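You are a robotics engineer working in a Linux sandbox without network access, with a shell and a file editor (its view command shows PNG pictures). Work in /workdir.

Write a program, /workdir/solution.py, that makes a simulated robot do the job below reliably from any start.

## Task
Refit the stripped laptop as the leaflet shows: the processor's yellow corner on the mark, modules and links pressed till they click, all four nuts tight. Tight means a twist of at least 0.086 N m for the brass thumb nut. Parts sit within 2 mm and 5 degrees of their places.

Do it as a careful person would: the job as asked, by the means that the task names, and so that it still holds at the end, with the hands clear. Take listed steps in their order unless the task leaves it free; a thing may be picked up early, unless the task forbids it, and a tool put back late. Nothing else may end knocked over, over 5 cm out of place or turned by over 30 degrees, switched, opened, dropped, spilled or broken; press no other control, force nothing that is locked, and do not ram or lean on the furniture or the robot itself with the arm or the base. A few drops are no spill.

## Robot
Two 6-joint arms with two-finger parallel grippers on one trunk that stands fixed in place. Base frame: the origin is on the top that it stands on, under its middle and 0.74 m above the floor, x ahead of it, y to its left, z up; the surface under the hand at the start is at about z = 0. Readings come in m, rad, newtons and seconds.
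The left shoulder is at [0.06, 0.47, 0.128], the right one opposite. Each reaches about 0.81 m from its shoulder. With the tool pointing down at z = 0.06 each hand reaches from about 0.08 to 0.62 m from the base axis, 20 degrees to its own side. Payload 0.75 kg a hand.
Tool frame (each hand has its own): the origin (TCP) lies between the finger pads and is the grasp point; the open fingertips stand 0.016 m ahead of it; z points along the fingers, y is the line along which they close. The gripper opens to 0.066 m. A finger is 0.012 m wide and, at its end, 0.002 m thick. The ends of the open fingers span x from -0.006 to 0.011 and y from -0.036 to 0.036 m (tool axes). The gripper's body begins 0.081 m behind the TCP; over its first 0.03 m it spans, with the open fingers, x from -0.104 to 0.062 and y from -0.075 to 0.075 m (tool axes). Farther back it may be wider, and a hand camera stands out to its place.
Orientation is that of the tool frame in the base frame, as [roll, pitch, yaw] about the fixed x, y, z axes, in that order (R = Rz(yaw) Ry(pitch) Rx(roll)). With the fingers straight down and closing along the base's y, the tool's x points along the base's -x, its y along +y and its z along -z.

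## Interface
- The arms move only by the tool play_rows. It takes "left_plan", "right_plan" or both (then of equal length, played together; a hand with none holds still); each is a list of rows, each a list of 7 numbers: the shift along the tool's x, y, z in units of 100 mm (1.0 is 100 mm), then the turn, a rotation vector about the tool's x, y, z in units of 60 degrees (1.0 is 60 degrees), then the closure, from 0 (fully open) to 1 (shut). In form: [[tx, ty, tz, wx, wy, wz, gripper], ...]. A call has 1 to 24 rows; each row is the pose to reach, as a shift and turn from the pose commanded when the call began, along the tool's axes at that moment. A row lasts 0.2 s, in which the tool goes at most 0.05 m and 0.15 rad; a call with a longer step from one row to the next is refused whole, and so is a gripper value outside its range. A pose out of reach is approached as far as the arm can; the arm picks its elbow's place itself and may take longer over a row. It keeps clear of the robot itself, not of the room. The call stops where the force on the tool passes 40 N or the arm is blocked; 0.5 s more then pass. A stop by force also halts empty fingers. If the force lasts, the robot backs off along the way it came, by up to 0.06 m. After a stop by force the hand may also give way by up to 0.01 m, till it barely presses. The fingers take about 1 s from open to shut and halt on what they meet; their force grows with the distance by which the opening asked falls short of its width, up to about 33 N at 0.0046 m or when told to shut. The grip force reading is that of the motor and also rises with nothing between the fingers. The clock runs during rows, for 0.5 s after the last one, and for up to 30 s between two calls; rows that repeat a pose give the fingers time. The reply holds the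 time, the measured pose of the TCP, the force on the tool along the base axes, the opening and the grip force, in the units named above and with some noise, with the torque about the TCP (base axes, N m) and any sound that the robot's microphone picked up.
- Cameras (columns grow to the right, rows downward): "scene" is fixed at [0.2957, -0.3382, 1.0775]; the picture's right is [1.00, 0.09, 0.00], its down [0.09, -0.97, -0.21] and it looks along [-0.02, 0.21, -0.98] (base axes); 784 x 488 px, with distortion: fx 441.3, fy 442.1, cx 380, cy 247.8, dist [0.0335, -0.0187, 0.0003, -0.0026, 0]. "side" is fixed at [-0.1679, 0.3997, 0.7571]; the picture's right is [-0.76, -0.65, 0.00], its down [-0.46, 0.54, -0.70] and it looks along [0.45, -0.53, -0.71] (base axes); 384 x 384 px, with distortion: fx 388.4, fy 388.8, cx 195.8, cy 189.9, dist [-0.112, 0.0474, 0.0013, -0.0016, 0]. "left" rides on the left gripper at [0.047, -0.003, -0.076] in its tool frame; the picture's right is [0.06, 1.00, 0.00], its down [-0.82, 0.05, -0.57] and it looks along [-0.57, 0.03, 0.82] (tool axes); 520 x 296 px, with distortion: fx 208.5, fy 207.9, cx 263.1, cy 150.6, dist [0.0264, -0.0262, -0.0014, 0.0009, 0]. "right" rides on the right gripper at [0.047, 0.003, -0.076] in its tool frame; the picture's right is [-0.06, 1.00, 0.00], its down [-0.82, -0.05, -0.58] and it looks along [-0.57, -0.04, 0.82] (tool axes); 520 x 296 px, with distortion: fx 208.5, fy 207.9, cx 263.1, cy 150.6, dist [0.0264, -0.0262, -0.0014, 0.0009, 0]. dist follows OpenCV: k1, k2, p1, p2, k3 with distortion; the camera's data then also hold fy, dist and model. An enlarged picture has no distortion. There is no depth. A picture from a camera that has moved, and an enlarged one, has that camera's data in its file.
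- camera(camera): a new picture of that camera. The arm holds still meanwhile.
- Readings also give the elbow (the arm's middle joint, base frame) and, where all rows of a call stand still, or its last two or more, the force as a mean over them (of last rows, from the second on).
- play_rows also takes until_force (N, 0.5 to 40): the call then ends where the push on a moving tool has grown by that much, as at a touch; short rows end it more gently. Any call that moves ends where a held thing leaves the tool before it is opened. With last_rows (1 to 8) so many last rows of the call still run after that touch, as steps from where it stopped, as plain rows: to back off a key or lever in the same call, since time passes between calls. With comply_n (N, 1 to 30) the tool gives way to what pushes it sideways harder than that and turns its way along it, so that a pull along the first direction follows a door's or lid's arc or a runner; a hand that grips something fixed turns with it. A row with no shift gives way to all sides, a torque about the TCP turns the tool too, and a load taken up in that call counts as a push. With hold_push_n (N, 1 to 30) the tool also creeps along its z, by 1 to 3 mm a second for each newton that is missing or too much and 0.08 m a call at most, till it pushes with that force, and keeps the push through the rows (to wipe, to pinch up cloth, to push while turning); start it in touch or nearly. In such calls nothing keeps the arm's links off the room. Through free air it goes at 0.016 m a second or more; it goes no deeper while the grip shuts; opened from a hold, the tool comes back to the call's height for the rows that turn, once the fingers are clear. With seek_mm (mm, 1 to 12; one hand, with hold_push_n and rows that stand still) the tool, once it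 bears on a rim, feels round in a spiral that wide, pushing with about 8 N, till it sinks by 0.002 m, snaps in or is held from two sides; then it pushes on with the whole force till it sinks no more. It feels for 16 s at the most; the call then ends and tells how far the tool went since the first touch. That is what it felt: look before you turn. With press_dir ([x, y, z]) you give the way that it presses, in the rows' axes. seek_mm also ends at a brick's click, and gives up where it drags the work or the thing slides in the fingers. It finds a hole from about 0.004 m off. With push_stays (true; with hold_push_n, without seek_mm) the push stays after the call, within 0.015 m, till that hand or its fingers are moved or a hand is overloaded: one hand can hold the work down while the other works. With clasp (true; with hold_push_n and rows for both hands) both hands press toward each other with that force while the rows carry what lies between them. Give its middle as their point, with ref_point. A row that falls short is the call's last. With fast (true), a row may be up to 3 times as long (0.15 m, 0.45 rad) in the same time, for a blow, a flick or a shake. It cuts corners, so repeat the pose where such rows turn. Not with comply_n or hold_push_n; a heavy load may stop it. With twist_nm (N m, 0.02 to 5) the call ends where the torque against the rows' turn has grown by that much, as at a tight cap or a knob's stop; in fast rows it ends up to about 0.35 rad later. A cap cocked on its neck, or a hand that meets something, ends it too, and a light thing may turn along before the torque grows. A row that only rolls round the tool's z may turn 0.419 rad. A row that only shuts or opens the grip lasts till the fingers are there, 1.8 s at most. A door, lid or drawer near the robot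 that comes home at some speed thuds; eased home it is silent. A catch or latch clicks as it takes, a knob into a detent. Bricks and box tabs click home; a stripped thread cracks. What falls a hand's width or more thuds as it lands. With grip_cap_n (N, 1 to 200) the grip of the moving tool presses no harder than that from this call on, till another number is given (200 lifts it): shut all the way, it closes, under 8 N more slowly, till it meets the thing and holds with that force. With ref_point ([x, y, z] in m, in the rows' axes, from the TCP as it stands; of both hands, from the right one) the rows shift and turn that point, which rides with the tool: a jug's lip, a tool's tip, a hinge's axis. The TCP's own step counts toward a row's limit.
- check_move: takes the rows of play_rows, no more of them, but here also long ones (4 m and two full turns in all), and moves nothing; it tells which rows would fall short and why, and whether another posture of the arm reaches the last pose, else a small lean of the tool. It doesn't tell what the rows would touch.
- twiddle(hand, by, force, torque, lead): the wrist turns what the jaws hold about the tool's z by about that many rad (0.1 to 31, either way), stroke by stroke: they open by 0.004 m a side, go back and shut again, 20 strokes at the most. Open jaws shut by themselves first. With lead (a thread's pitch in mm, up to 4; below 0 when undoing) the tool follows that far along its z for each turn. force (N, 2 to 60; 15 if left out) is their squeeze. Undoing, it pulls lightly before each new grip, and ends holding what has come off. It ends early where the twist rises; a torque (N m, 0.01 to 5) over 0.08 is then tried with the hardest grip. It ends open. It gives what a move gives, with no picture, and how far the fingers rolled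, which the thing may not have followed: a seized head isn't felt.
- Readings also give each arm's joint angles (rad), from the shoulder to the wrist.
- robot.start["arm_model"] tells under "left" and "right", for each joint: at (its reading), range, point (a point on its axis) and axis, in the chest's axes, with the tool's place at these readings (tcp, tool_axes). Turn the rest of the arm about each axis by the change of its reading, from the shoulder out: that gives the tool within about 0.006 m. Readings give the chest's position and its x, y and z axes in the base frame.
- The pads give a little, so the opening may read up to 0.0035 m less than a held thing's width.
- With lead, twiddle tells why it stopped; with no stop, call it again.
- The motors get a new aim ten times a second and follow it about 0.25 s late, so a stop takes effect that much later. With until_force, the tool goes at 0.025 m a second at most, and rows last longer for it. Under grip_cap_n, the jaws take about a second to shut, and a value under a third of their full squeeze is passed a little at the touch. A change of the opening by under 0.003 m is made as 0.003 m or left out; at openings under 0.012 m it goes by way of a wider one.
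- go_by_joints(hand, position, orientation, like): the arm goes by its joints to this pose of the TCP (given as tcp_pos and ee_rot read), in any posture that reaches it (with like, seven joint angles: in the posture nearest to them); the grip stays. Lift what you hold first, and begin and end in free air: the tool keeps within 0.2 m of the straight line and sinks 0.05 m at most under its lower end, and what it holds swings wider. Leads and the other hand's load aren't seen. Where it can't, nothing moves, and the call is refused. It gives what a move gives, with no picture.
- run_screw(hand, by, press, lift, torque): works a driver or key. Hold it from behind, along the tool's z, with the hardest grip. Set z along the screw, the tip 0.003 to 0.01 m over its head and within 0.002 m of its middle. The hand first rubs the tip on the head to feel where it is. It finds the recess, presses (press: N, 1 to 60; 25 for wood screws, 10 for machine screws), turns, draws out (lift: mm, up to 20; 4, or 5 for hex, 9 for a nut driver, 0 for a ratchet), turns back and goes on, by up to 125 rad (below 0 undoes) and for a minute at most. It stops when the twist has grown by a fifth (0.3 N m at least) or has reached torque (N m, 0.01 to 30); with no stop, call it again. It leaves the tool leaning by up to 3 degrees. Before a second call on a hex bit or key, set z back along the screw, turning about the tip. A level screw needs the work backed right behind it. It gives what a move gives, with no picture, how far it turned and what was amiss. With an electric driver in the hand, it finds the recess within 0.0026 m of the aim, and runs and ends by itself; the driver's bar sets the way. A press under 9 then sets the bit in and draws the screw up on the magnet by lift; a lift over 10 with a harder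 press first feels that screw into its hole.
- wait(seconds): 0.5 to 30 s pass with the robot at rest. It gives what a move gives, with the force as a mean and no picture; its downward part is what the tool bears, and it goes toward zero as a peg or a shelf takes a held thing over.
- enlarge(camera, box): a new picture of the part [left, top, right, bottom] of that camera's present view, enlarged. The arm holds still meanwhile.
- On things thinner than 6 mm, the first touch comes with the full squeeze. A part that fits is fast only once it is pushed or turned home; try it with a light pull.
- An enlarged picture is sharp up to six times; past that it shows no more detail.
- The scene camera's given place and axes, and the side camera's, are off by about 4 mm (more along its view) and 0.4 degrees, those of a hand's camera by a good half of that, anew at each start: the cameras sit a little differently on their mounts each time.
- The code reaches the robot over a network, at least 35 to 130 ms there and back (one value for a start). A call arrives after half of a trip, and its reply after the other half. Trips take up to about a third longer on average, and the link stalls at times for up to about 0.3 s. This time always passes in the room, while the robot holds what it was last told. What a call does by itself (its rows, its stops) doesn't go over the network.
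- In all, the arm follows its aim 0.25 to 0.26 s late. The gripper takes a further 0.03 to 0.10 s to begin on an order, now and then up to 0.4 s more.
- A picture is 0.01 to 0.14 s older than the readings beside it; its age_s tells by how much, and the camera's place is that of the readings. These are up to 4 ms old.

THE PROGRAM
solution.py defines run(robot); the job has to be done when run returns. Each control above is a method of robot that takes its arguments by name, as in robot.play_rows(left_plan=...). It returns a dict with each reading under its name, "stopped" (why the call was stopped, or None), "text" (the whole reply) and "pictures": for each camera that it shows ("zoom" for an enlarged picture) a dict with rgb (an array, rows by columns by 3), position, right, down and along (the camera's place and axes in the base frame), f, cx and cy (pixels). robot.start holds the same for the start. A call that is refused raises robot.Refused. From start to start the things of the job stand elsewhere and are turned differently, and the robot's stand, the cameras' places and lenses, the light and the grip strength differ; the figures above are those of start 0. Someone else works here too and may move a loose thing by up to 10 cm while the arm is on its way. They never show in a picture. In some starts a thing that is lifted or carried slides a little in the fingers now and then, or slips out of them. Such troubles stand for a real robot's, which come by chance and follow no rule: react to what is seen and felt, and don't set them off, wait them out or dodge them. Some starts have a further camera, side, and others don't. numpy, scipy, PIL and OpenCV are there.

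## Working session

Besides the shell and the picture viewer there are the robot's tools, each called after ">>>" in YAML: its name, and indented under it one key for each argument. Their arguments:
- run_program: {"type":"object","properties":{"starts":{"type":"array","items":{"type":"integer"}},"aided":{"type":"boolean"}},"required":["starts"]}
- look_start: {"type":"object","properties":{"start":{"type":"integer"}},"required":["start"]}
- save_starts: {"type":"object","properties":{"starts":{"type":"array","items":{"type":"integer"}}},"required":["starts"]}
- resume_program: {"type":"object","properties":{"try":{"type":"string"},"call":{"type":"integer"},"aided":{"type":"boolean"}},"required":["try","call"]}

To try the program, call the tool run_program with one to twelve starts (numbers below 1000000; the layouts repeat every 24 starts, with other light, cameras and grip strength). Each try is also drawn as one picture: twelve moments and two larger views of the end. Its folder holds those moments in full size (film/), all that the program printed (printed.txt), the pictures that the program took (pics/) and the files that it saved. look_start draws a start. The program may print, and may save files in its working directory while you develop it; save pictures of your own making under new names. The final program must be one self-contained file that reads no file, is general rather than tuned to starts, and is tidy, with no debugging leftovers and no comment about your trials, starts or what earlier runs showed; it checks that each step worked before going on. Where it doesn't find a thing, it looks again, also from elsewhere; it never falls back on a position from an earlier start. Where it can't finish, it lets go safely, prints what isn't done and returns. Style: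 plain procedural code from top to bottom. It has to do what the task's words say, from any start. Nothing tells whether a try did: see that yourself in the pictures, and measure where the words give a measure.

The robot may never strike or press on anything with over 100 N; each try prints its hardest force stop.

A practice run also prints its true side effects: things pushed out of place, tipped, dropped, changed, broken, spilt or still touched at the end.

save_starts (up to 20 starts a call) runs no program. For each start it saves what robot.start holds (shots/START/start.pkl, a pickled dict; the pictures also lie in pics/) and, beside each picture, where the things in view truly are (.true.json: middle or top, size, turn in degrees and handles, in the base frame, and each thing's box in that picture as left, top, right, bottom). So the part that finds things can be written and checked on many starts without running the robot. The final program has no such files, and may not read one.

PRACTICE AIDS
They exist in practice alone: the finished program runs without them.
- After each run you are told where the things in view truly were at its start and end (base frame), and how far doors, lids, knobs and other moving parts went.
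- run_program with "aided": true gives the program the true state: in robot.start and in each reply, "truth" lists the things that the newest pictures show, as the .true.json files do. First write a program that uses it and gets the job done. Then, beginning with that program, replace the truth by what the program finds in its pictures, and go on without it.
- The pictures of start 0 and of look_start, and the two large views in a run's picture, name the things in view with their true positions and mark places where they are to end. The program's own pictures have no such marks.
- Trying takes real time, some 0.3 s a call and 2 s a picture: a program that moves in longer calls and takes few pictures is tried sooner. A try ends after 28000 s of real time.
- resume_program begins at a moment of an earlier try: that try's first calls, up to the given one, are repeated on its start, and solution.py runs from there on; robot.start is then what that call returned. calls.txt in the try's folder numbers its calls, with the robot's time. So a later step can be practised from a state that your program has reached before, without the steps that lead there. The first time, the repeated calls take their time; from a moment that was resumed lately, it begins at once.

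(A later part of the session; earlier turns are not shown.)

```bash
cd /workdir && cat src/g_job.py
```

```text
# ------------------------------------------------------------------ taking and putting

def close_look(cell, arm, thing, margin):
    return look(cell, arm, corners(thing["kind"]["model"], thing["pose"], margin))


def spot(cell, thing, way):
    """Go over the thing and see just how it lies. Returns whether it is there."""
    arm = way["arm"]
    travel(cell, arm, raised(thing["pose"] @ way["hold"] @ pose([0, 0, -0.03]), 0.025))
    set_opening(cell, arm, WIDEST)
    view = close_look(cell, arm, thing, 0.025)
    found = [(kind, *each) for kind in cell["kinds"].values() if kind["name"] == thing["kind"]["name"]
             for each in [recognise([view], kind, thing["pose"], 0.012), *sightings(view, kind, thing["pose"][:3, 3], 0.02, 1)]]
    kind, place, score = max(found, key=lambda each: each[2])
    if score > LIKELY:
        thing.update(kind=kind, pose=place)
    return score > LIKELY


def grip(cell, arm, tool, width):
    """Come down to tool and shut the fingers. Returns whether they have met a thing of this width; else they open again."""
    opening = WIDEST * (1 - arm["closure"])
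    if steer(cell, arm, raised(tool, 2.5 * MM), 1.5 * MM):
        lower(cell, arm, tool, 0)
    if norm(miss(arm, tool)[:2]) > 3 * MM or miss(arm, tool)[2] > 1.5 * MM:
        return False
    set_opening(cell, arm, 0)
    if -4 * MM < arm["opening"] - width < 0.27 * width:
        return True
    set_opening(cell, arm, opening)
    return False


def take(cell, thing, way):
    """Grip the thing and lift it. Returns whether the hand holds it."""
    arm = way["arm"]
    travel(cell, arm, raised(thing["pose"] @ way["hold"], 0.022))
    view = close_look(cell, arm, thing, 0.008)
    place, score = match([view], thing["kind"]["model"], thing["pose"], [0.002] * 3 + [0.01, 0.01, 0.03], 0.004)
    if score < 0.25:
        return False
    thing["pose"] = place
    set_opening(cell, arm, way["opening"])
    if grip(cell, arm, place @ way["hold"], way["width"]):
        arm.update(held=thing, hold=inverse(place) @ true_tool(arm), width=arm["opening"] + 1.2 * MM, origin=place)
        arm["hold"] = arm["hold"] @ pose([0, inverse(arm["hold"])[1, 3] - inverse(way["hold"])[1, 3], 0])
        cell["rests"].append((thing["kind"]["sole"], place))
        forget(cell, thing)
    move(cell, arm, raised(true_tool(arm), 0.03), pace=0.008)
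    if arm["force"][2] < -10:
        put_back(cell, arm)
    return holding(arm)


def holding(arm):
    """Whether the fingers still have their thing between them."""
    if arm["held"] and arm["opening"] < 0.5 * arm["width"]:
        arm["held"] = None
    return arm["held"] is not None


def check_hold(cell, arm):
    """See how the thing sits in the fingers, and where the hand is over the laptop. Returns whether the laptop was seen."""
    thing = arm["held"]
    model = thing["kind"]["model"]
    view = look(cell, arm)
    seen = learn(arm, view, cell["bench"], cell["laptop"], [(model, true_tool(arm, view["q"]) @ inverse(arm["hold"]))])
    thing["pose"] = true_tool(arm) @ inverse(arm["hold"])
    view = close_look(cell, arm, thing, 0.008)
    tool = true_tool(arm, view["q"])
    guess = tool @ inverse(arm["hold"])
    place, score = match([view], model, guess, [1 * MM, 1 * MM, 0.4 * MM, 0.02, 0.02, 0.02], 0.003)
    if score < 0.5:
        slid = match([view], model, guess, [0.005] * 3 + [0.15] * 3, 0.01)
        place, score = slid if slid[1] > score + 0.1 else (place, score)
    if score > 0.25:
        arm["hold"] = inverse(place) @ tool
    return seen


def land(cell, arm, tool, entry):
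    """Come down from over tool till something bears the hand, past pins or guides that begin at the height entry."""
    steer(cell, arm, raised(tool, entry + 3 * MM), 1.1 * MM)
    lower(cell, arm, tool, 0.012)


def put(cell, arm, goal, entry=0.0, slack=0.006, attempts=range(8)):
    """Set the held thing down at goal, in later attempts a little to one side or another.

    Returns whether it came down to within slack; the hand still grips it."""
    for attempt in attempts:
        travel(cell, arm, raised(goal @ arm["hold"], entry + 0.016))
        if not holding(arm):
            return False
        if not check_hold(cell, arm):
            travel(cell, arm, raised(goal @ arm["hold"], 0.07))
            if not check_hold(cell, arm):
                continue
            travel(cell, arm, raised(goal @ arm["hold"], entry + 0.016))
        aside = about(2, 2.4 * attempt)[:3, 0] * 0.8 * MM * (attempt > 1)
        land(cell, arm, pose(aside) @ goal @ arm["hold"], entry)
        if not holding(arm) or miss(arm, goal @ arm["hold"])[2] < slack:
            return holding(arm)
    return False


def let_go(cell, arm):
    """Open the fingers where they are, as far as there is room, and rise. Returns the thing."""
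    thing, arm["held"] = arm["held"], None
    thing["pose"] = true_tool(arm) @ inverse(arm["hold"])
    relax(cell, arm)
    set_opening(cell, arm, roomiest(cell, relief(cell), true_tool(arm), arm["width"], (12, 8, 5))[0])
    move(cell, arm, raised(true_tool(arm), 0.03), pace=0.008)
    return thing


def put_back(cell, arm):
    """Leave what the hand still holds where it was taken from."""
    if holding(arm):
        travel(cell, arm, raised(arm["origin"] @ arm["hold"], 0.016))
        land(cell, arm, arm["origin"] @ arm["hold"], 0)
    if holding(arm):
        cell["loose"].append(let_go(cell, arm))


def inspect(cell, arm, thing, seat):
    """Measure how a thing that was just let go lies: how far beside and above its seat, how much turned and tilted."""
    model = thing["kind"]["model"]
    set_opening(cell, arm, WIDEST)
    learn(arm, look(cell, arm), cell["bench"], cell["laptop"], [(model, thing["pose"])])
    view = close_look(cell, arm, thing, 0.01)
    found = [match([view], model, guess, [0.003] * 3 + [0.04] * 3, 0.004) for guess in (seat, thing["pose"])]
    thing["pose"], score = max(found, key=by_score)
    off = gap(seat, thing["pose"])
    return np.array([norm(off[:2]), off[2], abs(off[5]), norm(off[3:5])]) if score > LIKELY else np.full(4, np.inf)


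# ------------------------------------------------------------------ pressing and screwing

SEATED, IN_SOCKET = (1.7 * MM, 2.6 * MM, 3.5 * DEG, 3.5 * DEG), (1.0 * MM, 4 * MM, 3 * DEG, 7 * DEG)
STROKE, PITCH, NUT_GRIP = 2.75, 0.7 * MM, 35.3 * MM
# The wrist reads about 0.035 N m of its own friction beside the nut's twist, which grows by TWIST_RATE a radian.
TWIST_RATE, TIGHT = 0.2, 0.145


def press(cell, arm, thing, seat):
    """Press on the middle of a module or link with the shut fingertips till it clicks. Returns the arm that did it."""
    top = (0, 0, thing["kind"]["model"]["high"][2] / MM, 0, False, 0)
    ways = [(each, seat @ hold_for(top, flip, lean), 3 * lean ** 2 + 0.4 * (each is not arm))
            for each in cell["arms"] for flip in np.arange(4) * np.pi / 2 for lean in LEANS]
    arm, tool, _ = min(ways, key=lambda way: way[2] + strain(cell, *way[:2]) + 0.1 * norm(gap(true_tool(way[0]), way[1])))
    set_opening(cell, arm, 0)
    for slack in (1.3, 1.3, 1.6, 2, 2.5):
        travel(cell, arm, raised(tool, 0.018))
        learn(arm, look(cell, arm), cell["bench"], cell["laptop"], [(thing["kind"]["model"], thing["pose"])])
        land(cell, arm, tool, 1 * MM)
        if norm(miss(arm, tool)[:2]) < slack * MM:
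            break
    for _ in range(9):
        if "snap" in cell["heard"] or arm["force"][2] > 29 or push(cell, arm, 4):
            break
    relax(cell, arm)
    move(cell, arm, raised(tool, 0.025), pace=0.008)
    return arm


def seat_part(cell, arm, seat):
    """Lay the held part on its seat, and press it home if it is one that clicks. Returns whether it is there to stay."""
    thing, kind = arm["held"], arm["held"]["kind"]
    cell["heard"] = []
    put(cell, arm, seat, kind["entry"], (3.2 if kind["clicks"] else 2.2) * MM)
    if not holding(arm):
        return False
    off = inspect(cell, arm, let_go(cell, arm), seat)
    for _ in range(2):
        if kind["clicks"] and "snap" not in cell["heard"] and all(off < IN_SOCKET):
            arm = press(cell, arm, thing, seat)
            off = inspect(cell, arm, thing, seat)
    done = "snap" in cell["heard"] if kind["clicks"] else all(off < SEATED)
    settle(cell, thing, seat, done, None if all(off < SEATED) else "true in its socket")
    return done


def settle(cell, thing, seat, fitted, doubt):
    """Count a thing among the fitted ones, noting what about it is in doubt, or among the loose ones again."""
    if not fitted:
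        cell["loose"].append(thing)
        return
    u, v, height = gap(cell["laptop"], seat)[:3] / MM
    cell["prisms"] += [(outline + [u, v], foot + height, top + height, colour) for outline, foot, top, colour in thing["kind"]["prisms"]]
    cell["bench"] = laptop_shape(cell["prisms"])
    cell["fitted"].append(thing)
    cell["doubts"] += [f"a {thing['kind']['name']} may not be {doubt}"] if doubt else []


def screwed(seat, turn):
    """The motion of a nut that is turned down by this angle on the stud at seat."""
    return pose(seat[:3, 3] - [0, 0, PITCH * turn / (2 * np.pi)], [0, 0, -turn]) @ pose(-seat[:3, 3])


def wound_to(arm, seat, tool, wrist):
    """The tool's pose, turned about the stud so that the last joint has this angle."""
    return pose(seat[:3, 3], [0, 0, readings_for(arm, tool)[5] - wrist]) @ pose(-seat[:3, 3]) @ tool


def stroke(cell, arm, seat, angle, **options):
    """Turn the held nut down its stud by this angle. Returns why that was stopped, or None."""
    start, turns = true_tool(arm), np.linspace(0, angle, int(abs(angle) / 0.135) + 2)[1:]
    return play(cell, arm, [readings_for(arm, screwed(seat, turn) @ start) + arm["lead"] for turn in turns], **options)


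def withstands_pull(cell, arm):
    """Whether a light pull leaves the hand where it is; else it has risen by some millimetres."""
    start = true_tool(arm)
    for _ in range(16):
        if miss(arm, start)[2] > 4 * MM or push(cell, arm, -2.5):
            break
        if arm["force"][2] < -6.5:
            return not relax(cell, arm)
    return False


def thread_on(cell, arm, seat):
    """Set the held nut on its stud and give it a first turn. Returns whether the thread has taken.

    A nut that slides all the way down the stud is upside down."""
    for attempt in range(9):
        goal = wound_to(arm, seat, seat @ arm["hold"], -STROKE) @ inverse(arm["hold"])
        if put(cell, arm, goal, attempts=[attempt]) and miss(arm, goal @ arm["hold"])[2] > -6 * MM:
            stroke(cell, arm, seat, STROKE - arm["q"][5])
        if holding(arm) and miss(arm, goal @ arm["hold"])[2] < -6 * MM:
            arm["held"]["upside down"] = True
            relax(cell, arm)
            move(cell, arm, raised(true_tool(arm), 0.02), pace=0.004)
            return False
        if not holding(arm) or withstands_pull(cell, arm):
            return holding(arm)
    return False


def grip_anew(cell, arm, seat, wrist):
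    """Let go of the nut, wind the wrist back over it and take it by its upper part. Returns whether it is held."""
    tool = wound_to(arm, seat, pose([*seat[:2, 3], NUT_GRIP]) @ hold_for((0, 0, 0, 0, False, 0), 0, 0), wrist)
    relax(cell, arm)
    set_opening(cell, arm, arm["width"] + 8.5 * MM)
    for attempt in range(5):
        move(cell, arm, raised(true_tool(arm), 0.015), raised(tool, 0.016))
        if attempt:
            learn(arm, look(cell, arm), cell["bench"], cell["laptop"])
        if grip(cell, arm, tool, arm["width"]):
            return True
    return False


def wring(cell, arm, seat):
    """Ease a nut back and turn it on again in small steps, as much farther as its twist falls short.

    Returns whether it was tight both on the way and at the end, which a mere snag is not, and the highest twist."""
    step, twists, running = 0.045, [0.0], 0.0
    stroke(cell, arm, seat, -9 * step)
    for count in range(1, 29):
        if arm["q"][5] > STROKE + 0.2 or stroke(cell, arm, seat, step):
            break
        twists.append(arm["twist"])
        running = np.mean(twists[:7][-5:]) + 5 * step * TWIST_RATE
        if count > 9 + max(TIGHT + 0.035 - running, 0) / (step * TWIST_RATE) and np.mean(twists[-3:]) > TIGHT:
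            return running > TIGHT, max(twists)
    return False, max(twists)


def tighten(cell, arm, seat):
    """Turn the nut down, stroke by stroke, and wring it once it meets its seat. Returns whether it is tight."""
    met = False
    for _ in range(22):
        if not (met and -2.55 < arm["q"][5] < 1.5) and not grip_anew(cell, arm, seat, -1.0 if met else -STROKE):
            return False
        if met:
            tight, highest = wring(cell, arm, seat)
            if tight:
                return True
            met = highest > 0.11
        else:
            met = stroke(cell, arm, seat, STROKE - arm["q"][5], twist_nm=0.08)
    return False


def screw_on(cell, arm, seat):
    """Screw the held nut down on its stud. Returns whether it has gone on."""
    thing = arm["held"]
    if not thread_on(cell, arm, seat):
        put_back(cell, arm)
        return False
    tight = tighten(cell, arm, seat)
    seat = pose([*seat[:2, 3], NUT_FOOT * MM], seat[:3, :3])
    arm.update(held=thing, hold=inverse(seat) @ true_tool(arm))
    on_stud = inspect(cell, arm, let_go(cell, arm), seat)[0] < 3 * MM or tight
    settle(cell, thing, seat, on_stud, None if tight else "tight")
    return on_stud


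# ------------------------------------------------------------------ the job

ORDER = [("blue speaker", 0), ("red speaker", 0), ("fan", 0), ("fan", 1), ("port board", 0), ("processor", 0),
         ("heat sink", 0), ("nut", 0), ("nut", 1), ("radio card", 0), ("drive", 0), ("drive", 1), ("memory module", 0),
         ("memory module", 1), ("battery", 0), ("nut", 2), ("nut", 3), ("red link", 0), ("yellow link", 0)]


def fetch(cell, name, seat):
    """Find a part of this name and take it. Returns the way in which it is held, or None."""
    thing = search(cell, name, seat)
    if thing is None:
        return None
    way = plan(cell, thing, seat)
    way = way and spot(cell, thing, way) and plan(cell, thing, seat)
    if way and take(cell, thing, way):
        return way
    thing["misses"] = thing.get("misses", 0) + 1
    if not way or thing["misses"] > 2:
        forget(cell, thing)
        cell["mirages"].append(thing)
    return None


def fit_part(cell, name, number):
    """Bring a part of this name to its seat, by way of a new hold where one won't do. Returns whether that worked."""
    seat = cell["laptop"] @ pose(np.array(cell["kinds"][name]["seats"][number]) * MM)
    for _ in range(14):
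        way = fetch(cell, name, seat)
        if way and not way["final"]:
            put(cell, way["arm"], way["goal"])
            if holding(way["arm"]):
                thing = let_go(cell, way["arm"])
                cell["loose"].append({"kind": thing["kind"], "pose": levelled(thing["pose"]), **way.get("after", {})})
        elif way and (screw_on if name == "nut" else seat_part)(cell, way["arm"], seat):
            return True
    return False


def get_ready(cell):
    """Find the laptop and the parts, and learn the arms' errors. Returns whether that worked."""
    for outward in PARKS:
        for arm in cell["arms"]:
            park(cell, arm, outward)
        view = find_laptop(cell)
        if view:
            survey_table(cell, view)
            return all(calibrate(cell, arm) or calibrate(cell, arm) for arm in cell["arms"])
    return False


def run(robot):
    cell = {"robot": robot, "arms": [new_arm(robot.start, hand) for hand in HANDS], "kinds": all_kinds(),
            "scene": as_view(robot.start["pictures"]["scene"]), "mat": shape(mat_prisms(), 50), "prisms": laptop_prisms(),
            "bench": laptop_shape(laptop_prisms()), "loose": [], "fitted": [], "mirages": [], "rests": [], "heard": [],
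            "doubts": []}
    to_do = list(ORDER)
    try:
        if get_ready(cell):
            while to_do and fit_part(cell, *to_do[0]):
                to_do.pop(0)
    except robot.Refused as refusal:
        print("The robot refused a call:", refusal)
    for arm in sorted(cell["arms"], key=lambda arm: not arm["busy"]):
        with suppress(robot.Refused):
            put_back(cell, arm)
            park(cell, arm)
    left = cell["doubts"] + [f"a {name} is not fitted" for name, _ in to_do]
    print("Not done: " + "; ".join(left) if left else "All parts are fitted.")
```

```bash
cd /workdir && cat dev/dbg.py && cat dev/lib.py && cat dbg.sh mk.sh && ls dev && ls runs 2>/dev/null | tail -5; ls
```

```text
# ================= development wrapper (never in the final file)
import time, pickle, os, traceback
from PIL import Image
np.set_printoptions(precision=1, suppress=True, linewidth=200)
_LOG = open("log.txt", "w"); _S = {"keys": set(), "n": 0, "t": 0.0, "truth": None, "depth": 0, "pic": 0, "cell": None}
_NAME = {'blue marked speaker':'blue speaker','red marked speaker':'red speaker','blower fan':'fan','purple port board':'port board','copper heat sink':'heat sink','solid state drive':'drive','flat battery':'battery','brass thumb nut':'nut'}
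def log(*a):
    print(f"{_S['n']:4d} {_S['t']:6.0f}", " " * _S["depth"], *a, file=_LOG, flush=True)
def _p(T):
    L = inverse(_S["cell"]["laptop"]) @ T if _S["cell"] and "laptop" in _S["cell"] else T
    return f"[{L[0,3]/MM:.1f} {L[1,3]/MM:.1f} {L[2,3]/MM:.1f} h{heading(L)/DEG:.1f} t{tilt_of(L)/DEG:.1f}]"
def _g(g):
    return f"{g[:3]/MM}{g[3:]/DEG}"
class _Proxy:
    def __init__(s, r): s.r = r; s.start = r.start; s.Refused = r.Refused; _S["keys"] |= set(r.start)
    def __getattr__(s, name):
        def call(**k):
            _S["n"] += 1
            rep = getattr(s.r, name)(**k)
            _S["t"] = rep.get("time", _S["t"]); _S["truth"] = rep.get("truth", _S["truth"]); _S["rep"] = rep
            odd = {key: v for key, v in rep.items() if key not in _S["keys"] and "mean" not in key and "joints allow" not in key and key not in ("truth", "stops so far", "every row is in reach")}
            if name == "twiddle": log("twiddle", k, rep["text"][:1500].replace("\n", " | "))
            elif rep.get("stopped") or (odd and name != "enlarge"): log("REPLY", name, rep.get("stopped"), str(odd)[:400])
            return rep
        return call
def _overlay(view, model, T, covers=()):
    im = view["rgb"].clip(0, 255).astype("u1").copy()
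    m = edge_matches(view, model, T, covers, 3)
    if m is not None:
        off, w, _ = edge_terms(m, T, 0.8)
        for p, ww, w0 in zip(m["spot"], w, m["weight"]):
            cv2.circle(im, tuple(int(x) for x in p * 16), 10, (0, 255, 0) if ww > 0.4 * w0 else (255, 0, 255), -1, cv2.LINE_AA, 4)
    return im
def _save(tag, view, model=None, T=None, covers=(), **extra):
    _S["pic"] += 1; f = f"d{_S['pic']:03d}_{tag}"
    if SAVE:
        Image.fromarray(_overlay(view, model, T, covers) if model else view["rgb"].clip(0, 255).astype("u1")).save(f + ".jpg", quality=90)
    if SAVE > 1:
        pickle.dump(dict(view={k: (v.clip(0, 255).astype("u1") if k == "rgb" else v) for k, v in view.items()}, T=T, **extra), open(f + ".pkl", "wb"))
    return f
def _wrap(name, after=None, before=None):
    if name not in globals(): return
    inner = globals()[name]
    def outer(*a, **k):
        pre = before(*a, **k) if before else None
        t0 = time.process_time(); _S["depth"] += 1; _S.setdefault("stack", []).append(name)
        try: r = inner(*a, **k)
        finally: _S["depth"] -= 1; _S["stack"].pop()
        if after:
            try: after(r, pre, time.process_time() - t0, *a, **k)
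            except Exception: log("dbg error", traceback.format_exc()[-300:])
        return r
    globals()[name] = outer
def _kind(model):
    return next((n for n, k in _S["cell"]["kinds"].items() if k["model"] is model), "other").replace(" ", "")
def _truth(name, T):
    best = None
    for t in (_S["truth"] or {}).get("things", []) if isinstance(_S["truth"], dict) else (_S["truth"] or []):
        if _NAME.get(t["name"], t["name"]) == name:
            d = np.array(t["centre"]) - T[:3, 3]
            if best is None or norm(d) < norm(best[0]): best = d, t
    return "" if best is None else f"truth {np.array(best[1]['centre'])/MM} z{best[1].get('foot_top_z')} yaw {best[1].get('yaw')} tilt {best[1].get('tilt')}"
def _a_match(r, pre, dt, views, model, guess, doubt, search, covers=(), prior=None):
    if not {"recognise", "sightings", "find_laptop"} & set(_S["stack"]):
        log("match", _kind(model), _p(r[0]), f"s{r[1]:.2f}", "d", _g(gap(guess, r[0])), _save(_kind(model), views[-1], model, r[0], covers, guess=guess))
def _a_rec(r, pre, dt, views, kind, guess, search, covers=()):
    if "sightings" not in _S["stack"]:
        log("recognise", _kind(kind["model"]), _p(r[0]), f"s{r[1]:.2f}", "d", _g(gap(guess, r[0])), _save("r" + _kind(kind["model"]), views[-1], kind["model"], r[0], covers, guess=guess))
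def _b_learn(arm, view, *a, **k): return true_tool(arm, view["q"]) @ TIP
def _a_learn(r, pre, dt, arm, view, model, place=None, covers=()):
    T = true_tool(arm, view["q"]) if place is None else place
    share = fit([view], model, T, [1e-6] * 6, 0, covers)[1]
    log("learn", arm["hand"], r, f"share {share:.2f}", "tip moved", _g(gap(pre, true_tool(arm, view["q"]) @ TIP)), _save("learn", view, model, T, covers, cov=[(_kind(m), t) for m, t in covers], nprisms=len(_S["cell"]["prisms"]), errors=arm["errors"], hand=arm["hand"]))
def _a_plan(r, pre, dt, cell, thing, seat):
    log("plan", thing["kind"]["name"], _p(thing["pose"]), r and f"{r['arm']['hand']} lean {r['lean']/DEG:.0f} cost {r['cost']:.1f} final {r['final']} open {r['opening']/MM:.0f} hold {r['hold'][:3,3]/MM} goal {_p(r['goal'])}", f"{dt:.0f}s")
def _tip(arm, target):
    return f"off {(true_tool(arm) @ TIP - target @ TIP)[:3, 3] / MM} rot {gap(target, true_tool(arm))[3:] / DEG} F {arm['force']}"
def _a_survey(r, pre, dt, cell, view, *a):
    log("survey", f"{dt:.0f}s", _save("survey", view))
    for t in cell["loose"][pre:]: log("   ", _kind(t["kind"]["model"]), _p(t["pose"]))
def _b_fit(cell, name, number):
    log("=====", name, number); _S["cell"] = cell
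    _dump(cell)
def _dump(cell):
    pickle.dump({k: v for k, v in cell.items() if k != "robot"}, open(f"cell{_S['n']}.pkl", "wb"))
def _load(robot, path):
    cell = pickle.load(open("/workdir/runs/" + path, "rb")); cell["robot"] = robot; _S["cell"] = cell
    _S["n"] = int(path.split("cell")[1][:-4]); fresh = all_kinds()
    for name, kind in cell["kinds"].items(): kind.update(fresh[name])
    return cell
def _a_fit(r, pre, dt, cell, name, number):
    t = cell["fitted"][-1] if r else None
    log("RESULT", name, number, r, t and _p(t["pose"]), t and _truth(name, t["pose"]))
def _b_park(cell, *a, **k): _S["cell"] = cell
_wrap("park", lambda r, p, dt, cell, arm, *a, **k: log("park", arm["hand"]), _b_park)
_wrap("match", _a_match); _wrap("recognise", _a_rec); _wrap("sightings"); _wrap("learn", _a_learn, _b_learn); _wrap("plan", _a_plan)
_wrap("find_laptop", lambda r, p, dt, cell: log("laptop", cell["laptop"][:3, 3] / MM, heading(cell["laptop"]) / DEG, f"{dt:.0f}s"))
_wrap("survey", _a_survey, lambda cell, *a: len(cell["loose"])); _wrap("fit_part", _a_fit, _b_fit)
_wrap("calibrate", lambda r, p, dt, cell, arm: log("calibrated", r, arm["errors"] * 1000))
def _b_target(cell, arm, target, *a, **k): _S["target"] = target; return _S["n"]
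_wrap("steer", lambda r, p, dt, cell, arm, target, *a, **k: log("steer", r, _S["n"] - p, _tip(arm, target)), _b_target)
_wrap("lower", lambda r, p, dt, cell, arm, target, *a, **k: log("lower", _S["n"] - p, _tip(arm, target)), _b_target)
_FINE = open("fine.txt", "w"); _PLAYS = []
def _a_play(r, pre, dt, cell, arm, aims, *a, **k):
    _PLAYS.append((_S["n"], _S["t"], arm["hand"], list(_S["stack"]), pre[0], pre[1], np.array(aims), arm["q"], arm["force"], r))
    if {"steer", "lower", "push"} & set(_S["stack"]):
        print(_S["n"], _S["stack"][-1], arm["hand"][0], len(aims), _tip(arm, _S["target"]), "dcmd", (aims[-1] - pre[0] - pre[1]) * 1000, "dq", (arm["q"] - pre[0]) * 1000, "lead", arm["lead"] * 1000, file=_FINE, flush=True)
_wrap("play", _a_play, lambda cell, arm, *a, **k: (arm["q"], arm["lead"]))
_wrap("push", lambda r, p, dt, cell, arm, force, *a, **k: log("push", force, r, _tip(arm, _S["target"]), cell["heard"]))
_wrap("travel", lambda r, p, dt, cell, arm, tool: log("travel", r, _tip(arm, tool)))
_wrap("set_opening", lambda r, p, dt, cell, arm, o, *a, **k: log("opening", f"{o/MM:.1f} -> {arm['opening']/MM:.1f} grip {_S['rep'].get(arm['hand'] + '_finger_force')}"))
for _n in ("spot", "take", "put", "tighten", "thread_on", "withstands_pull", "grip_anew", "put_back", "grip"):
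    _wrap(_n, lambda r, p, dt, *a, _n=_n, **k: log(_n, "->", r))
_wrap("inspect", lambda r, p, dt, *a, **k: log("inspect ->", r / [MM, MM, DEG, DEG]))
_wrap("settle", lambda r, p, dt, cell, thing, seat, fitted, doubt: log("settle", fitted, doubt))
def _b_wring(*a): _S["tw"] = []
_wrap("wring", lambda r, p, dt, cell, arm, seat: log("wring ->", r, " ".join(f"{100*t:.0f}" for t in _S["tw"]), _st(cell, arm), cell["heard"]), _b_wring)
def _a_stroke(r, p, dt, cell, arm, seat, angle, **k):
    if "wring" in _S["stack"]:
        _S["tw"].append(arm["twist"]); print(_S["n"], "wring", r, _st(cell, arm), file=_FINE, flush=True)
    else: log("stroke", f"{angle:.2f}", r and r[:90], _st(cell, arm), cell["heard"])
def _st(cell, arm): return f"q6 {arm['q'][5]:.3f} twist {arm['twist']} tip {(inverse(cell['laptop']) @ true_tool(arm) @ TIP @ pose([2.4*MM,0,0]))[:3, 3] / MM} lead {arm['lead'] * 1000} F {arm['force']} {arm['opening']/MM:.1f}"
_wrap("stroke", _a_stroke)
_run = run
def run(robot):
    try: _run(_Proxy(robot))
    except BaseException:
        log(traceback.format_exc()); print("CRASH")
    finally: pickle.dump(_PLAYS, open("plays.pkl", "wb"))
    log("END")
START = int(os.getcwd().split("start")[-1].split("/")[0]) if "start" in os.getcwd() else -1
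SAVE = 2
import sys, glob, pickle, time
src = "".join(open(f).read() for f in sorted(glob.glob("/workdir/src/[a-y]_*.py")))
exec(compile(src, "src", "exec"))
from PIL import Image, ImageDraw
np.set_printoptions(precision=1, suppress=True, linewidth=200)
def rundir(r):
    a = r.split(":"); return sorted(glob.glob(f"/workdir/runs/{int(a[0]):03d}_start{a[1] if len(a) > 1 else '*'}"))[0]
def ld(r, n):
    f = glob.glob(f"{rundir(r)}/d{int(n):03d}_*.pkl")[0]; d = pickle.load(open(f, "rb")); d["view"]["rgb"] = d["view"]["rgb"].astype(np.float32); d["file"] = f; return d
def cellof(r, n): return pickle.load(open(f"{rundir(r)}/cell{n}.pkl", "rb"))
def g(x): return f"{x[:3]/MM}{x[3:]/DEG}"
def overlay(view, model, T, covers=()):
    im = view["rgb"].clip(0, 255).astype("u1").copy()
    m = edge_matches(view, model, T, covers, 3)
    if m is not None:
        off, w, _ = edge_terms(m, T, 0.8)
        for p, ww, w0 in zip(m["spot"], w, m["weight"]):
            cv2.circle(im, tuple(int(x) for x in p * 16), 10, (0, 255, 0) if ww > 0.4 * w0 else (255, 0, 255), -1, cv2.LINE_AA, 4)
    return im
def mont(ims, n, w, out="/tmp/a.jpg"):
    ims = [np.array(Image.fromarray(np.asarray(i).clip(0,255).astype("u1")).resize((w, int(w * i.shape[0] / i.shape[1])), Image.LANCZOS)) for i in ims]
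    h = max(i.shape[0] for i in ims); W = np.zeros((h * ((len(ims) + n - 1) // n), w * n, 3), "u1")
    for k, i in enumerate(ims): W[k // n * h:k // n * h + i.shape[0], k % n * w:k % n * w + w] = i
    Image.fromarray(W).save(out, quality=92)
#!/bin/bash
# usage: dbg.sh 'python lines appended'
cat /workdir/src/[a-y]_*.py /workdir/dev/dbg.py > /workdir/solution.py; echo "$1" >> /workdir/solution.py; python -m py_compile /workdir/solution.py
#!/bin/bash
cat "$@" > /workdir/solution.py
arm.py
ba.py
dbg.py
e1.py
e2.py
e3.py
e4.py
e5.py
e6.py
e7.py
e8.py
kin.py
lib.py
lib0.py
m.py
mont.py
ortho.py
par.py
plot.py
s.py
sceneT.pkl
t1.py
t10.py
t11.py
t12.py
t13.py
t14.py
t15.py
t16.py
t17.py
t18.py
t19.py
t2.py
t20.py
t20p.py
t21.py
t22.py
t23.py
t24.py
t3.py
t30.py
t31.py
t32.py
t33.py
t34.py
t35.py
t36.py
t37.py
t38.py
t39.py
t4.py
t40.py
t41.py
t42.py
t43.py
t5.py
t50.py
t51.py
t52.py
t53.py
t54.py
t55.py
t56.py
t57.py
t58.py
t59.py
t6.py
t60.py
t61.py
t62.py
t63.py
t64.py
t65.py
t7.py
t8.py
t9.py
val.json
val2.json
wrist.pkl
wrist2.pkl
x1.py
027_start36
027_start37
027_start39
027_start45
027_start46
__pycache__
dbg.sh
dev
mk.sh
pics
runs
shots
solution.py
src
start0
tab.py
```

```bash
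cd /workdir && cat dev/t65.py dev/m.py dev/t53.py dev/t64.py dev/s.py
```

```text
exec(open("/workdir/dev/lib.py").read())
ims=[]
for a in sys.argv[3:]:
    r,n=a.rsplit(":",1); d=ld(r,n); v=d["view"]
    c=carry(d["T"],[[x,y,z] for x in(-.016,.016) for y in (-.016,.016) for z in (0,.016)])
    im=cropped(v,c)["rgb"].clip(0,255).astype("u1").copy(); im=np.array(Image.fromarray(im).resize((300,int(300*im.shape[0]/im.shape[1])),Image.LANCZOS)); cv2.putText(im,a,(2,12),0,.45,(255,255,0)); ims.append(im)
mont(ims,int(sys.argv[1]),int(sys.argv[2]))
import sys,glob,numpy as np,cv2
from PIL import Image,ImageDraw
# m.py run ncol width n1 n2 ...
a=sys.argv[1].split(":");run=sorted(glob.glob(f"/workdir/runs/{int(a[0]):03d}_start{a[1] if len(a)>1 else chr(42)}"))[0];n=int(sys.argv[2]);w=int(sys.argv[3]);ims=[]
for k in sys.argv[4:]:
    f=glob.glob(f'{run}/d{int(k):03d}_*.jpg')[0];im=Image.open(f);im=im.resize((w,int(w*im.size[1]/im.size[0])),Image.LANCZOS);ImageDraw.Draw(im).text((3,3),f.split('/')[-1],fill=(255,255,0));ims.append(np.array(im))
h=max(i.shape[0] for i in ims);W=np.zeros((h*((len(ims)+n-1)//n),w*n,3),'u1')
for k,i in enumerate(ims): W[k//n*h:k//n*h+i.shape[0],k%n*w:k%n*w+w]=i
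Image.fromarray(W).save('/tmp/a.jpg',quality=92)
exec(open("/workdir/dev/t21.py").read().split("if __name__")[0])
for r in sys.argv[1:]:
    cell=cellof(r,sorted(int(f.split("cell")[1][:-4]) for f in glob.glob(rundir(r)+"/cell*.pkl"))[0])
    n=int(sorted(glob.glob(rundir(r)+"/d*survey.pkl"))[0].split("/d")[-1][:3]); v=ld(r,n)["view"]
    st=int(r.split(":")[1])%24; ref=mkcell(st)
    cell["kinds"]=K; cell["loose"]=[]; cell["mirages"]=[]; cell["fitted"]=[]
    SC={}; s0=sightings
    def sightings(*a):
        out=s0(*a)
        for p,s in out: SC[p.tobytes()]=s
        return out
    t=time.time(); survey(cell,v,carry(cell["laptop"], [0, 0.015, 0.009]), (0.32, 0.53)); sightings=s0; out=[]
    for t in cell["loose"]:
        L=inverse(cell["laptop"])@t["pose"]; d=min([norm((inverse(ref["laptop"])@o["pose"]-L)[:2,3]) for o in ref["loose"] if o["kind"]["name"]==t["kind"]["name"]]+[9])
        out.append(("T" if t["kind"]["toppled"] else "")+t["kind"]["name"][:4]+f"{SC[t['pose'].tobytes()]:.2f}"+(f"!!({L[0,3]/MM:.0f},{L[1,3]/MM:.0f})" if d>0.02 else ""))
    print(r,len(out),*out,flush=True)
# mock robot: ideal arm, to catch plain errors in the job code
import os; os.makedirs("/tmp/mock",exist_ok=True); os.chdir("/tmp/mock")
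exec(open("/workdir/dev/t21.py").read().split("if __name__")[0])
exec(open("/workdir/dev/dbg.py").read()); SAVE=0
cell=mkcell(int(sys.argv[1])); cell.update(mirages=[],heard=[]); _S["cell"]=cell
class R:
    class Refused(Exception): pass
    start={}
    cmd={a["hand"]:tool_at(a,a["q"]) for a in cell["arms"]}; op={"left":.066,"right":.066}; t=0; w=.015
    def rep(s):
        r={"stopped":None,"time":s.t,"heard":"snap"}
        for h in HANDS:
            T=s.cmd[h]; r.update({h+"_tcp_pos":T[:3,3].tolist(),h+"_ee_rot":Rotation.from_matrix(T[:3,:3]).as_euler("xyz").tolist(),h+"_opening":s.op[h],h+"_force":[0,0,0],h+"_moment":[0,0,0.2]})
        return r
    def play_rows(s,**k):
        for a in cell["arms"]:
            h=a["hand"]; rows=k.get(h+"_plan")
            if rows:
                assert 1<=len(rows)<=24; x=np.array(rows[-1]); s.t+=.2*len(rows)+.5
                prev=np.zeros(6)
                for r in rows:
                    A=pose(prev[:3]*.1,prev[3:]*np.pi/3); prev=np.array(r[:6]); B=pose(prev[:3]*.1,prev[3:]*np.pi/3); d=gap(A,B)
                    assert norm(d[:3])<.05 and norm(d[3:])<.15,(d,_S["stack"])
                s.cmd[h]=s.cmd[h]@pose(x[:3]*.1,x[3:6]*np.pi/3); s.op[h]=max(.066*(1-x[6]),s.w if x[6]==1 else 0)
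        r=s.rep()
        if "stroke" in _S["stack"] and "twist_nm" in k and np.random.rand()<.2: r["stopped"]="twist"
        if "withstands_pull" in _S["stack"]:
            for h in HANDS: r[h+"_force"]=[0,0,-8]
        return r
    def go_by_joints(s,**k): return s.rep()
rob=R(); cell["robot"]=_Proxy(rob)
look=lambda cell,arm,points=None:{"q":arm["q"]}
close_look=lambda cell,arm,*a:{"q":arm["q"]}
learn=lambda *a,**k:True
match=lambda views,model,guess,*a,**k:(guess,0.9)
def spot(cell,thing,way): rob.w=way["width"]; travel(cell, way["arm"], raised(thing["pose"] @ way["hold"] @ pose([0, 0, -0.03]), 0.025)); return True
def lower(cell,arm,target,beyond): move(cell,arm,target)
friction_leads=lambda arm,q:(np.zeros(6),np.zeros(6))
def search(cell,name,seat):
    if nearest(cell,name,seat) is None: cell["loose"].append(dict(kind=K[name],pose=cell["laptop"]@pose([-.25,0,.008])))
    return nearest(cell,name,seat)
for n,k in [('nut',0),('radio card',0),('processor',0)]:
    print(n,k,fit_part(cell,n,k),round(rob.t),_S["n"],cell["doubts"])
import sys,glob,re,collections
# s.py RUN... : per part summary
rows=collections.OrderedDict()
for r in sys.argv[1:]:
  for d in sorted(glob.glob(f"/workdir/runs/{int(r):03d}_start*"), key=lambda d:int(d.split("start")[-1].split("_")[0])):
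    L=open(d+"/log.txt").read().split("\n"); cur=None
    for l in L:
        m=re.match(r"\s*(\d+)\s+(\d+)\s+(.*)",l)
        if not m: continue
        n,t,x=int(m[1]),int(m[2]),m[3]
        if x.startswith("====="): cur=dict(name=x[6:],t=t,n=n,plan=0,take=0,takeF=0,hold=0,push=0,spotF=0,fmax=0)
        elif cur:
            if x.startswith("take ->"): cur["take" if "True" in x else "takeF"]+=1
            if x.startswith("spot -> False"): cur["spotF"]+=1
            if x.startswith("lower"): cur["hold"]+=1
            if x.startswith("push") and not x.startswith("push -"): cur["push"]+=1
            f=re.search(r"F \[\s*(\S+)\s+(\S+)\s+(\S+?)\s*\]",x)
            if f: cur["fmax"]=max(cur["fmax"],float(f[3]))
            if x.startswith("RESULT"):
                p=re.search(r"\[[^\]]*\]",x)
                rows.setdefault(cur["name"],[]).append(f"{d.split('/')[-1].replace('_start',':'):9s}{'OK ' if ' True' in x else 'BAD'} {p[0] if p else '':36s} {t-cur['t']:4d}s n{cur['n']:<5d} take {cur['take']}/{cur['takeF']} spotF {cur['spotF']} lower {cur['hold']} push {cur['push']} F{cur['fmax']:.0f}")
for k,v in rows.items():
    print(k)
    for x in v: print("   ",x)
```

```bash
cd /workdir && python dev/t65.py 5 300 27:26:105 27:26:106 27:26:211 27:26:212 27:26:215 27:46:86 27:46:87 27:46:89 27:46:92 27:46:129 27:46:130 27:46:132 27:35:221 27:46:93 27:46:100
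```

```text
(no output)
```

View /tmp/a.jpg

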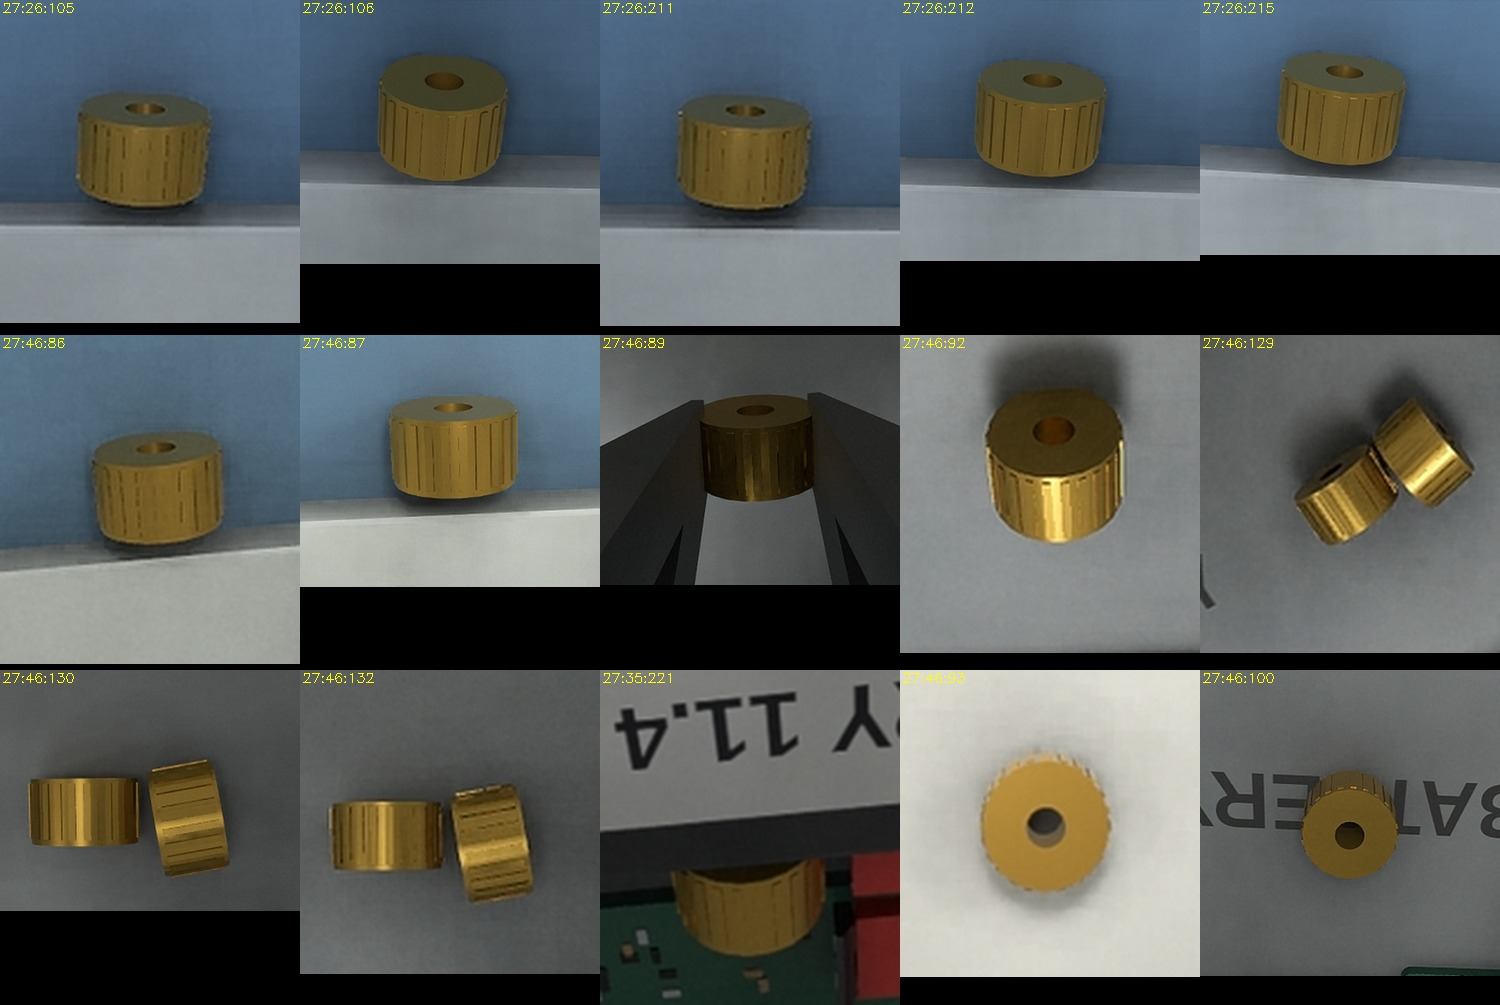

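```bash
cd /workdir && for d in runs/02[4-7]_start*; do grep -H -B0 -E "left the tool" $d/log.txt | cut -c1-170; done; echo; for d in runs/027_start*; do echo $d $(grep -c "spot -> False" $d/log.txt) $(grep -c "take -> False" $d/log.txt) $(grep -c "put -> False" $d/log.txt) $(tail -2 $d/log.txt | head -1 | cut -c1-40); done; cat dev/t21.py
```

```text
runs/024_start3/log.txt:1109   1506       REPLY play_rows stopped in row 9 (right hand): the held thing left the tool; the commanded pose is now the measured one {'stoppe
runs/024_start3/log.txt:1109   1506    travel stopped in row 9 (right hand): the held thing left the tool; the commanded pose is now the measured one off [ 132.1 -144.2  
runs/025_start2/log.txt: 343    417      REPLY play_rows stopped in row 5 (right hand): the held thing left the tool; the commanded pose is now the measured one {'stopped
runs/027_start28/log.txt: 956   1237     REPLY play_rows stopped in row 6 (right hand): the held thing left the tool; the commanded pose is now the measured one {'stopped
--
runs/027_start28/log.txt: 983   1265      REPLY play_rows stopped in row 6 (right hand): the held thing left the tool; the commanded pose is now the measured one {'stoppe
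runs/027_start28/log.txt: 983   1265    travel stopped in row 6 (right hand): the held thing left the tool; the commanded pose is now the measured one off [ 159.4 -266.7 
runs/027_start31/log.txt: 491    482      REPLY play_rows stopped in row 8 (right hand): the held thing left the tool; the commanded pose is now the measured one {'stoppe
runs/027_start31/log.txt: 491    482    travel stopped in row 8 (right hand): the held thing left the tool; the commanded pose is now the measured one off [-1.7  0.6  9.6
runs/027_start32/log.txt:1104   1500      REPLY play_rows stopped in row 8 (left hand): the held thing left the tool; the commanded pose is now the measured one {'stopped
runs/027_start32/log.txt:1104   1500    travel stopped in row 8 (left hand): the held thing left the tool; the commanded pose is now the measured one off [-0.7 -1.4 11.5]
--
runs/027_start32/log.txt:1370   1759      REPLY play_rows stopped in row 1 (right hand): the held thing left the tool; the commanded pose is now the measured one {'stoppe
runs/027_start32/log.txt:1370   1759    travel stopped in row 1 (right hand): the held thing left the tool; the commanded pose is now the measured one off [ 3.5  0.8 19.8
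--
runs/027_start32/log.txt:1934   2279      REPLY play_rows stopped in row 1 (right hand): the held thing left the tool; the commanded pose is now the measured one {'stoppe
--
runs/027_start32/log.txt:2293   2620     REPLY play_rows stopped in row 6 (right hand): the held thing left the tool; the commanded pose is now the measured one {'stopped
runs/027_start35/log.txt:1109   1394      REPLY play_rows stopped in row 4 (left hand): the held thing left the tool; the commanded pose is now the measured one {'stopped
runs/027_start35/log.txt:1109   1394    travel stopped in row 4 (left hand): the held thing left the tool; the commanded pose is now the measured one off [ 32.6 138.4  11
--
runs/027_start35/log.txt:1401   1687       REPLY play_rows stopped in row 1 (right hand): the held thing left the tool; the commanded pose is now the measured one {'stopp
runs/027_start39/log.txt: 457    505     REPLY play_rows stopped in row 5 (right hand): the held thing left the tool; the commanded pose is now the measured one {'stopped
runs/027_start46/log.txt:1453   1724     REPLY play_rows stopped in row 6 (left hand): the held thing left the tool; the commanded pose is now the measured one {'stopped 
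--
runs/027_start46/log.txt:1967   2160      REPLY play_rows stopped in row 1 (right hand): the held thing left the tool; the commanded pose is now the measured one {'stoppe

runs/027_start26 1 14 0 1820 2344 park right
runs/027_start28 0 1 1 1442 1644 park right
runs/027_start31 0 0 2 1890 2385 park left
runs/027_start32 2 1 13 2407 2736 park left
runs/027_start33 1 0 12 3470 3975 park right
runs/027_start34 2 0 1 896 966 park right
runs/027_start35 7 0 2 1942 2414 park right
runs/027_start36 0 0 0 1759 2326 park left
runs/027_start37 0 0 0 1780 2285 park left
runs/027_start39 0 3 0 2163 2797 park left
runs/027_start45 1 3 0 2188 2877 park left
runs/027_start46 1 4 6 2183 2480 park right
exec(open("/workdir/dev/lib.py").read())
import json
K=all_kinds();NAME={'blue marked speaker':'blue speaker','red marked speaker':'red speaker','blower fan':'fan','purple port board':'port board','copper heat sink':'heat sink','solid state drive':'drive','flat battery':'battery','brass thumb nut':'nut'}
can_reach=lambda *a:True
def mkcell(st):
    start=pickle.load(open(f'/workdir/shots/{st}/start.pkl','rb'));truth={}
    for f in glob.glob(f'/workdir/shots/{st}/pics/*.true.json'):
        for t in json.load(open(f))['things']: truth[tuple(t['centre'])]=t
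    sh={0:-.1,10:-.1,16:-.1,6:-.05,7:-.05,8:-.05,23:-.05,21:.05}.get(st,0)
    cell=dict(laptop=pose([.305,-.041+sh,0],[0,0,-np.pi/2]),mat=shape(mat_prisms(),50),prisms=laptop_prisms(),bench=shape(laptop_prisms(),2),doubts=[],rests=[],loose=[],fitted=[],kinds=K,arms=[new_arm(start,h) for h in HANDS])
    for t in truth.values():
        n=NAME.get(t['name'],t['name']);m=K[n]['model'];T=pose(t['centre'],[0,0,t['yaw']*DEG])@pose(-(m['low']+m['high'])/2)
        if t['tilt']>45: n="toppled nut"; T=pose([*t['centre'][:2],0],[0,0,0.02]); cell['loose'].append(dict(kind=K[n],pose=T)); continue
        T[2,3]=max(T[2,3],t['foot_top_z'][1]-m['high'][2]) 
        cell['loose'].append(dict(kind=K[n],pose=T))
    return cell
if __name__=='__main__':
  for st in map(int,sys.argv[1:]):
    cell=mkcell(st);t0=time.time();out=[]
    for n,k in ORDER:
        u,v,z=K[n]['seats'][k];seat=cell['laptop']@pose(np.array([u,v,z])*MM)
        th=nearest(cell,n,seat)
        if th:
            s=n.split()[0][:4]+n.split()[-1][0]+':'
            for leg in range(3):
                w=plan(cell,th,seat)
                if not w: s+='NONE';break
                s+=f"{w['arm']['hand'][0].upper()}{np.degrees(w['lean']):.0f}({w['cost']:.1f})"
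                if w['final']: break
                th.update(pose=w['goal']); th.update(w.get('after',{}))
            if len(s)>18 or 'NONE' in s or w['cost']>2: out.append(s)
            forget(cell,th)
        if n=='nut': seat[2,3]=0.0298
        settle(cell,dict(kind=K[n]),seat,True,None)
    print(st,f'{time.time()-t0:.0f}s',*out,flush=True)
```

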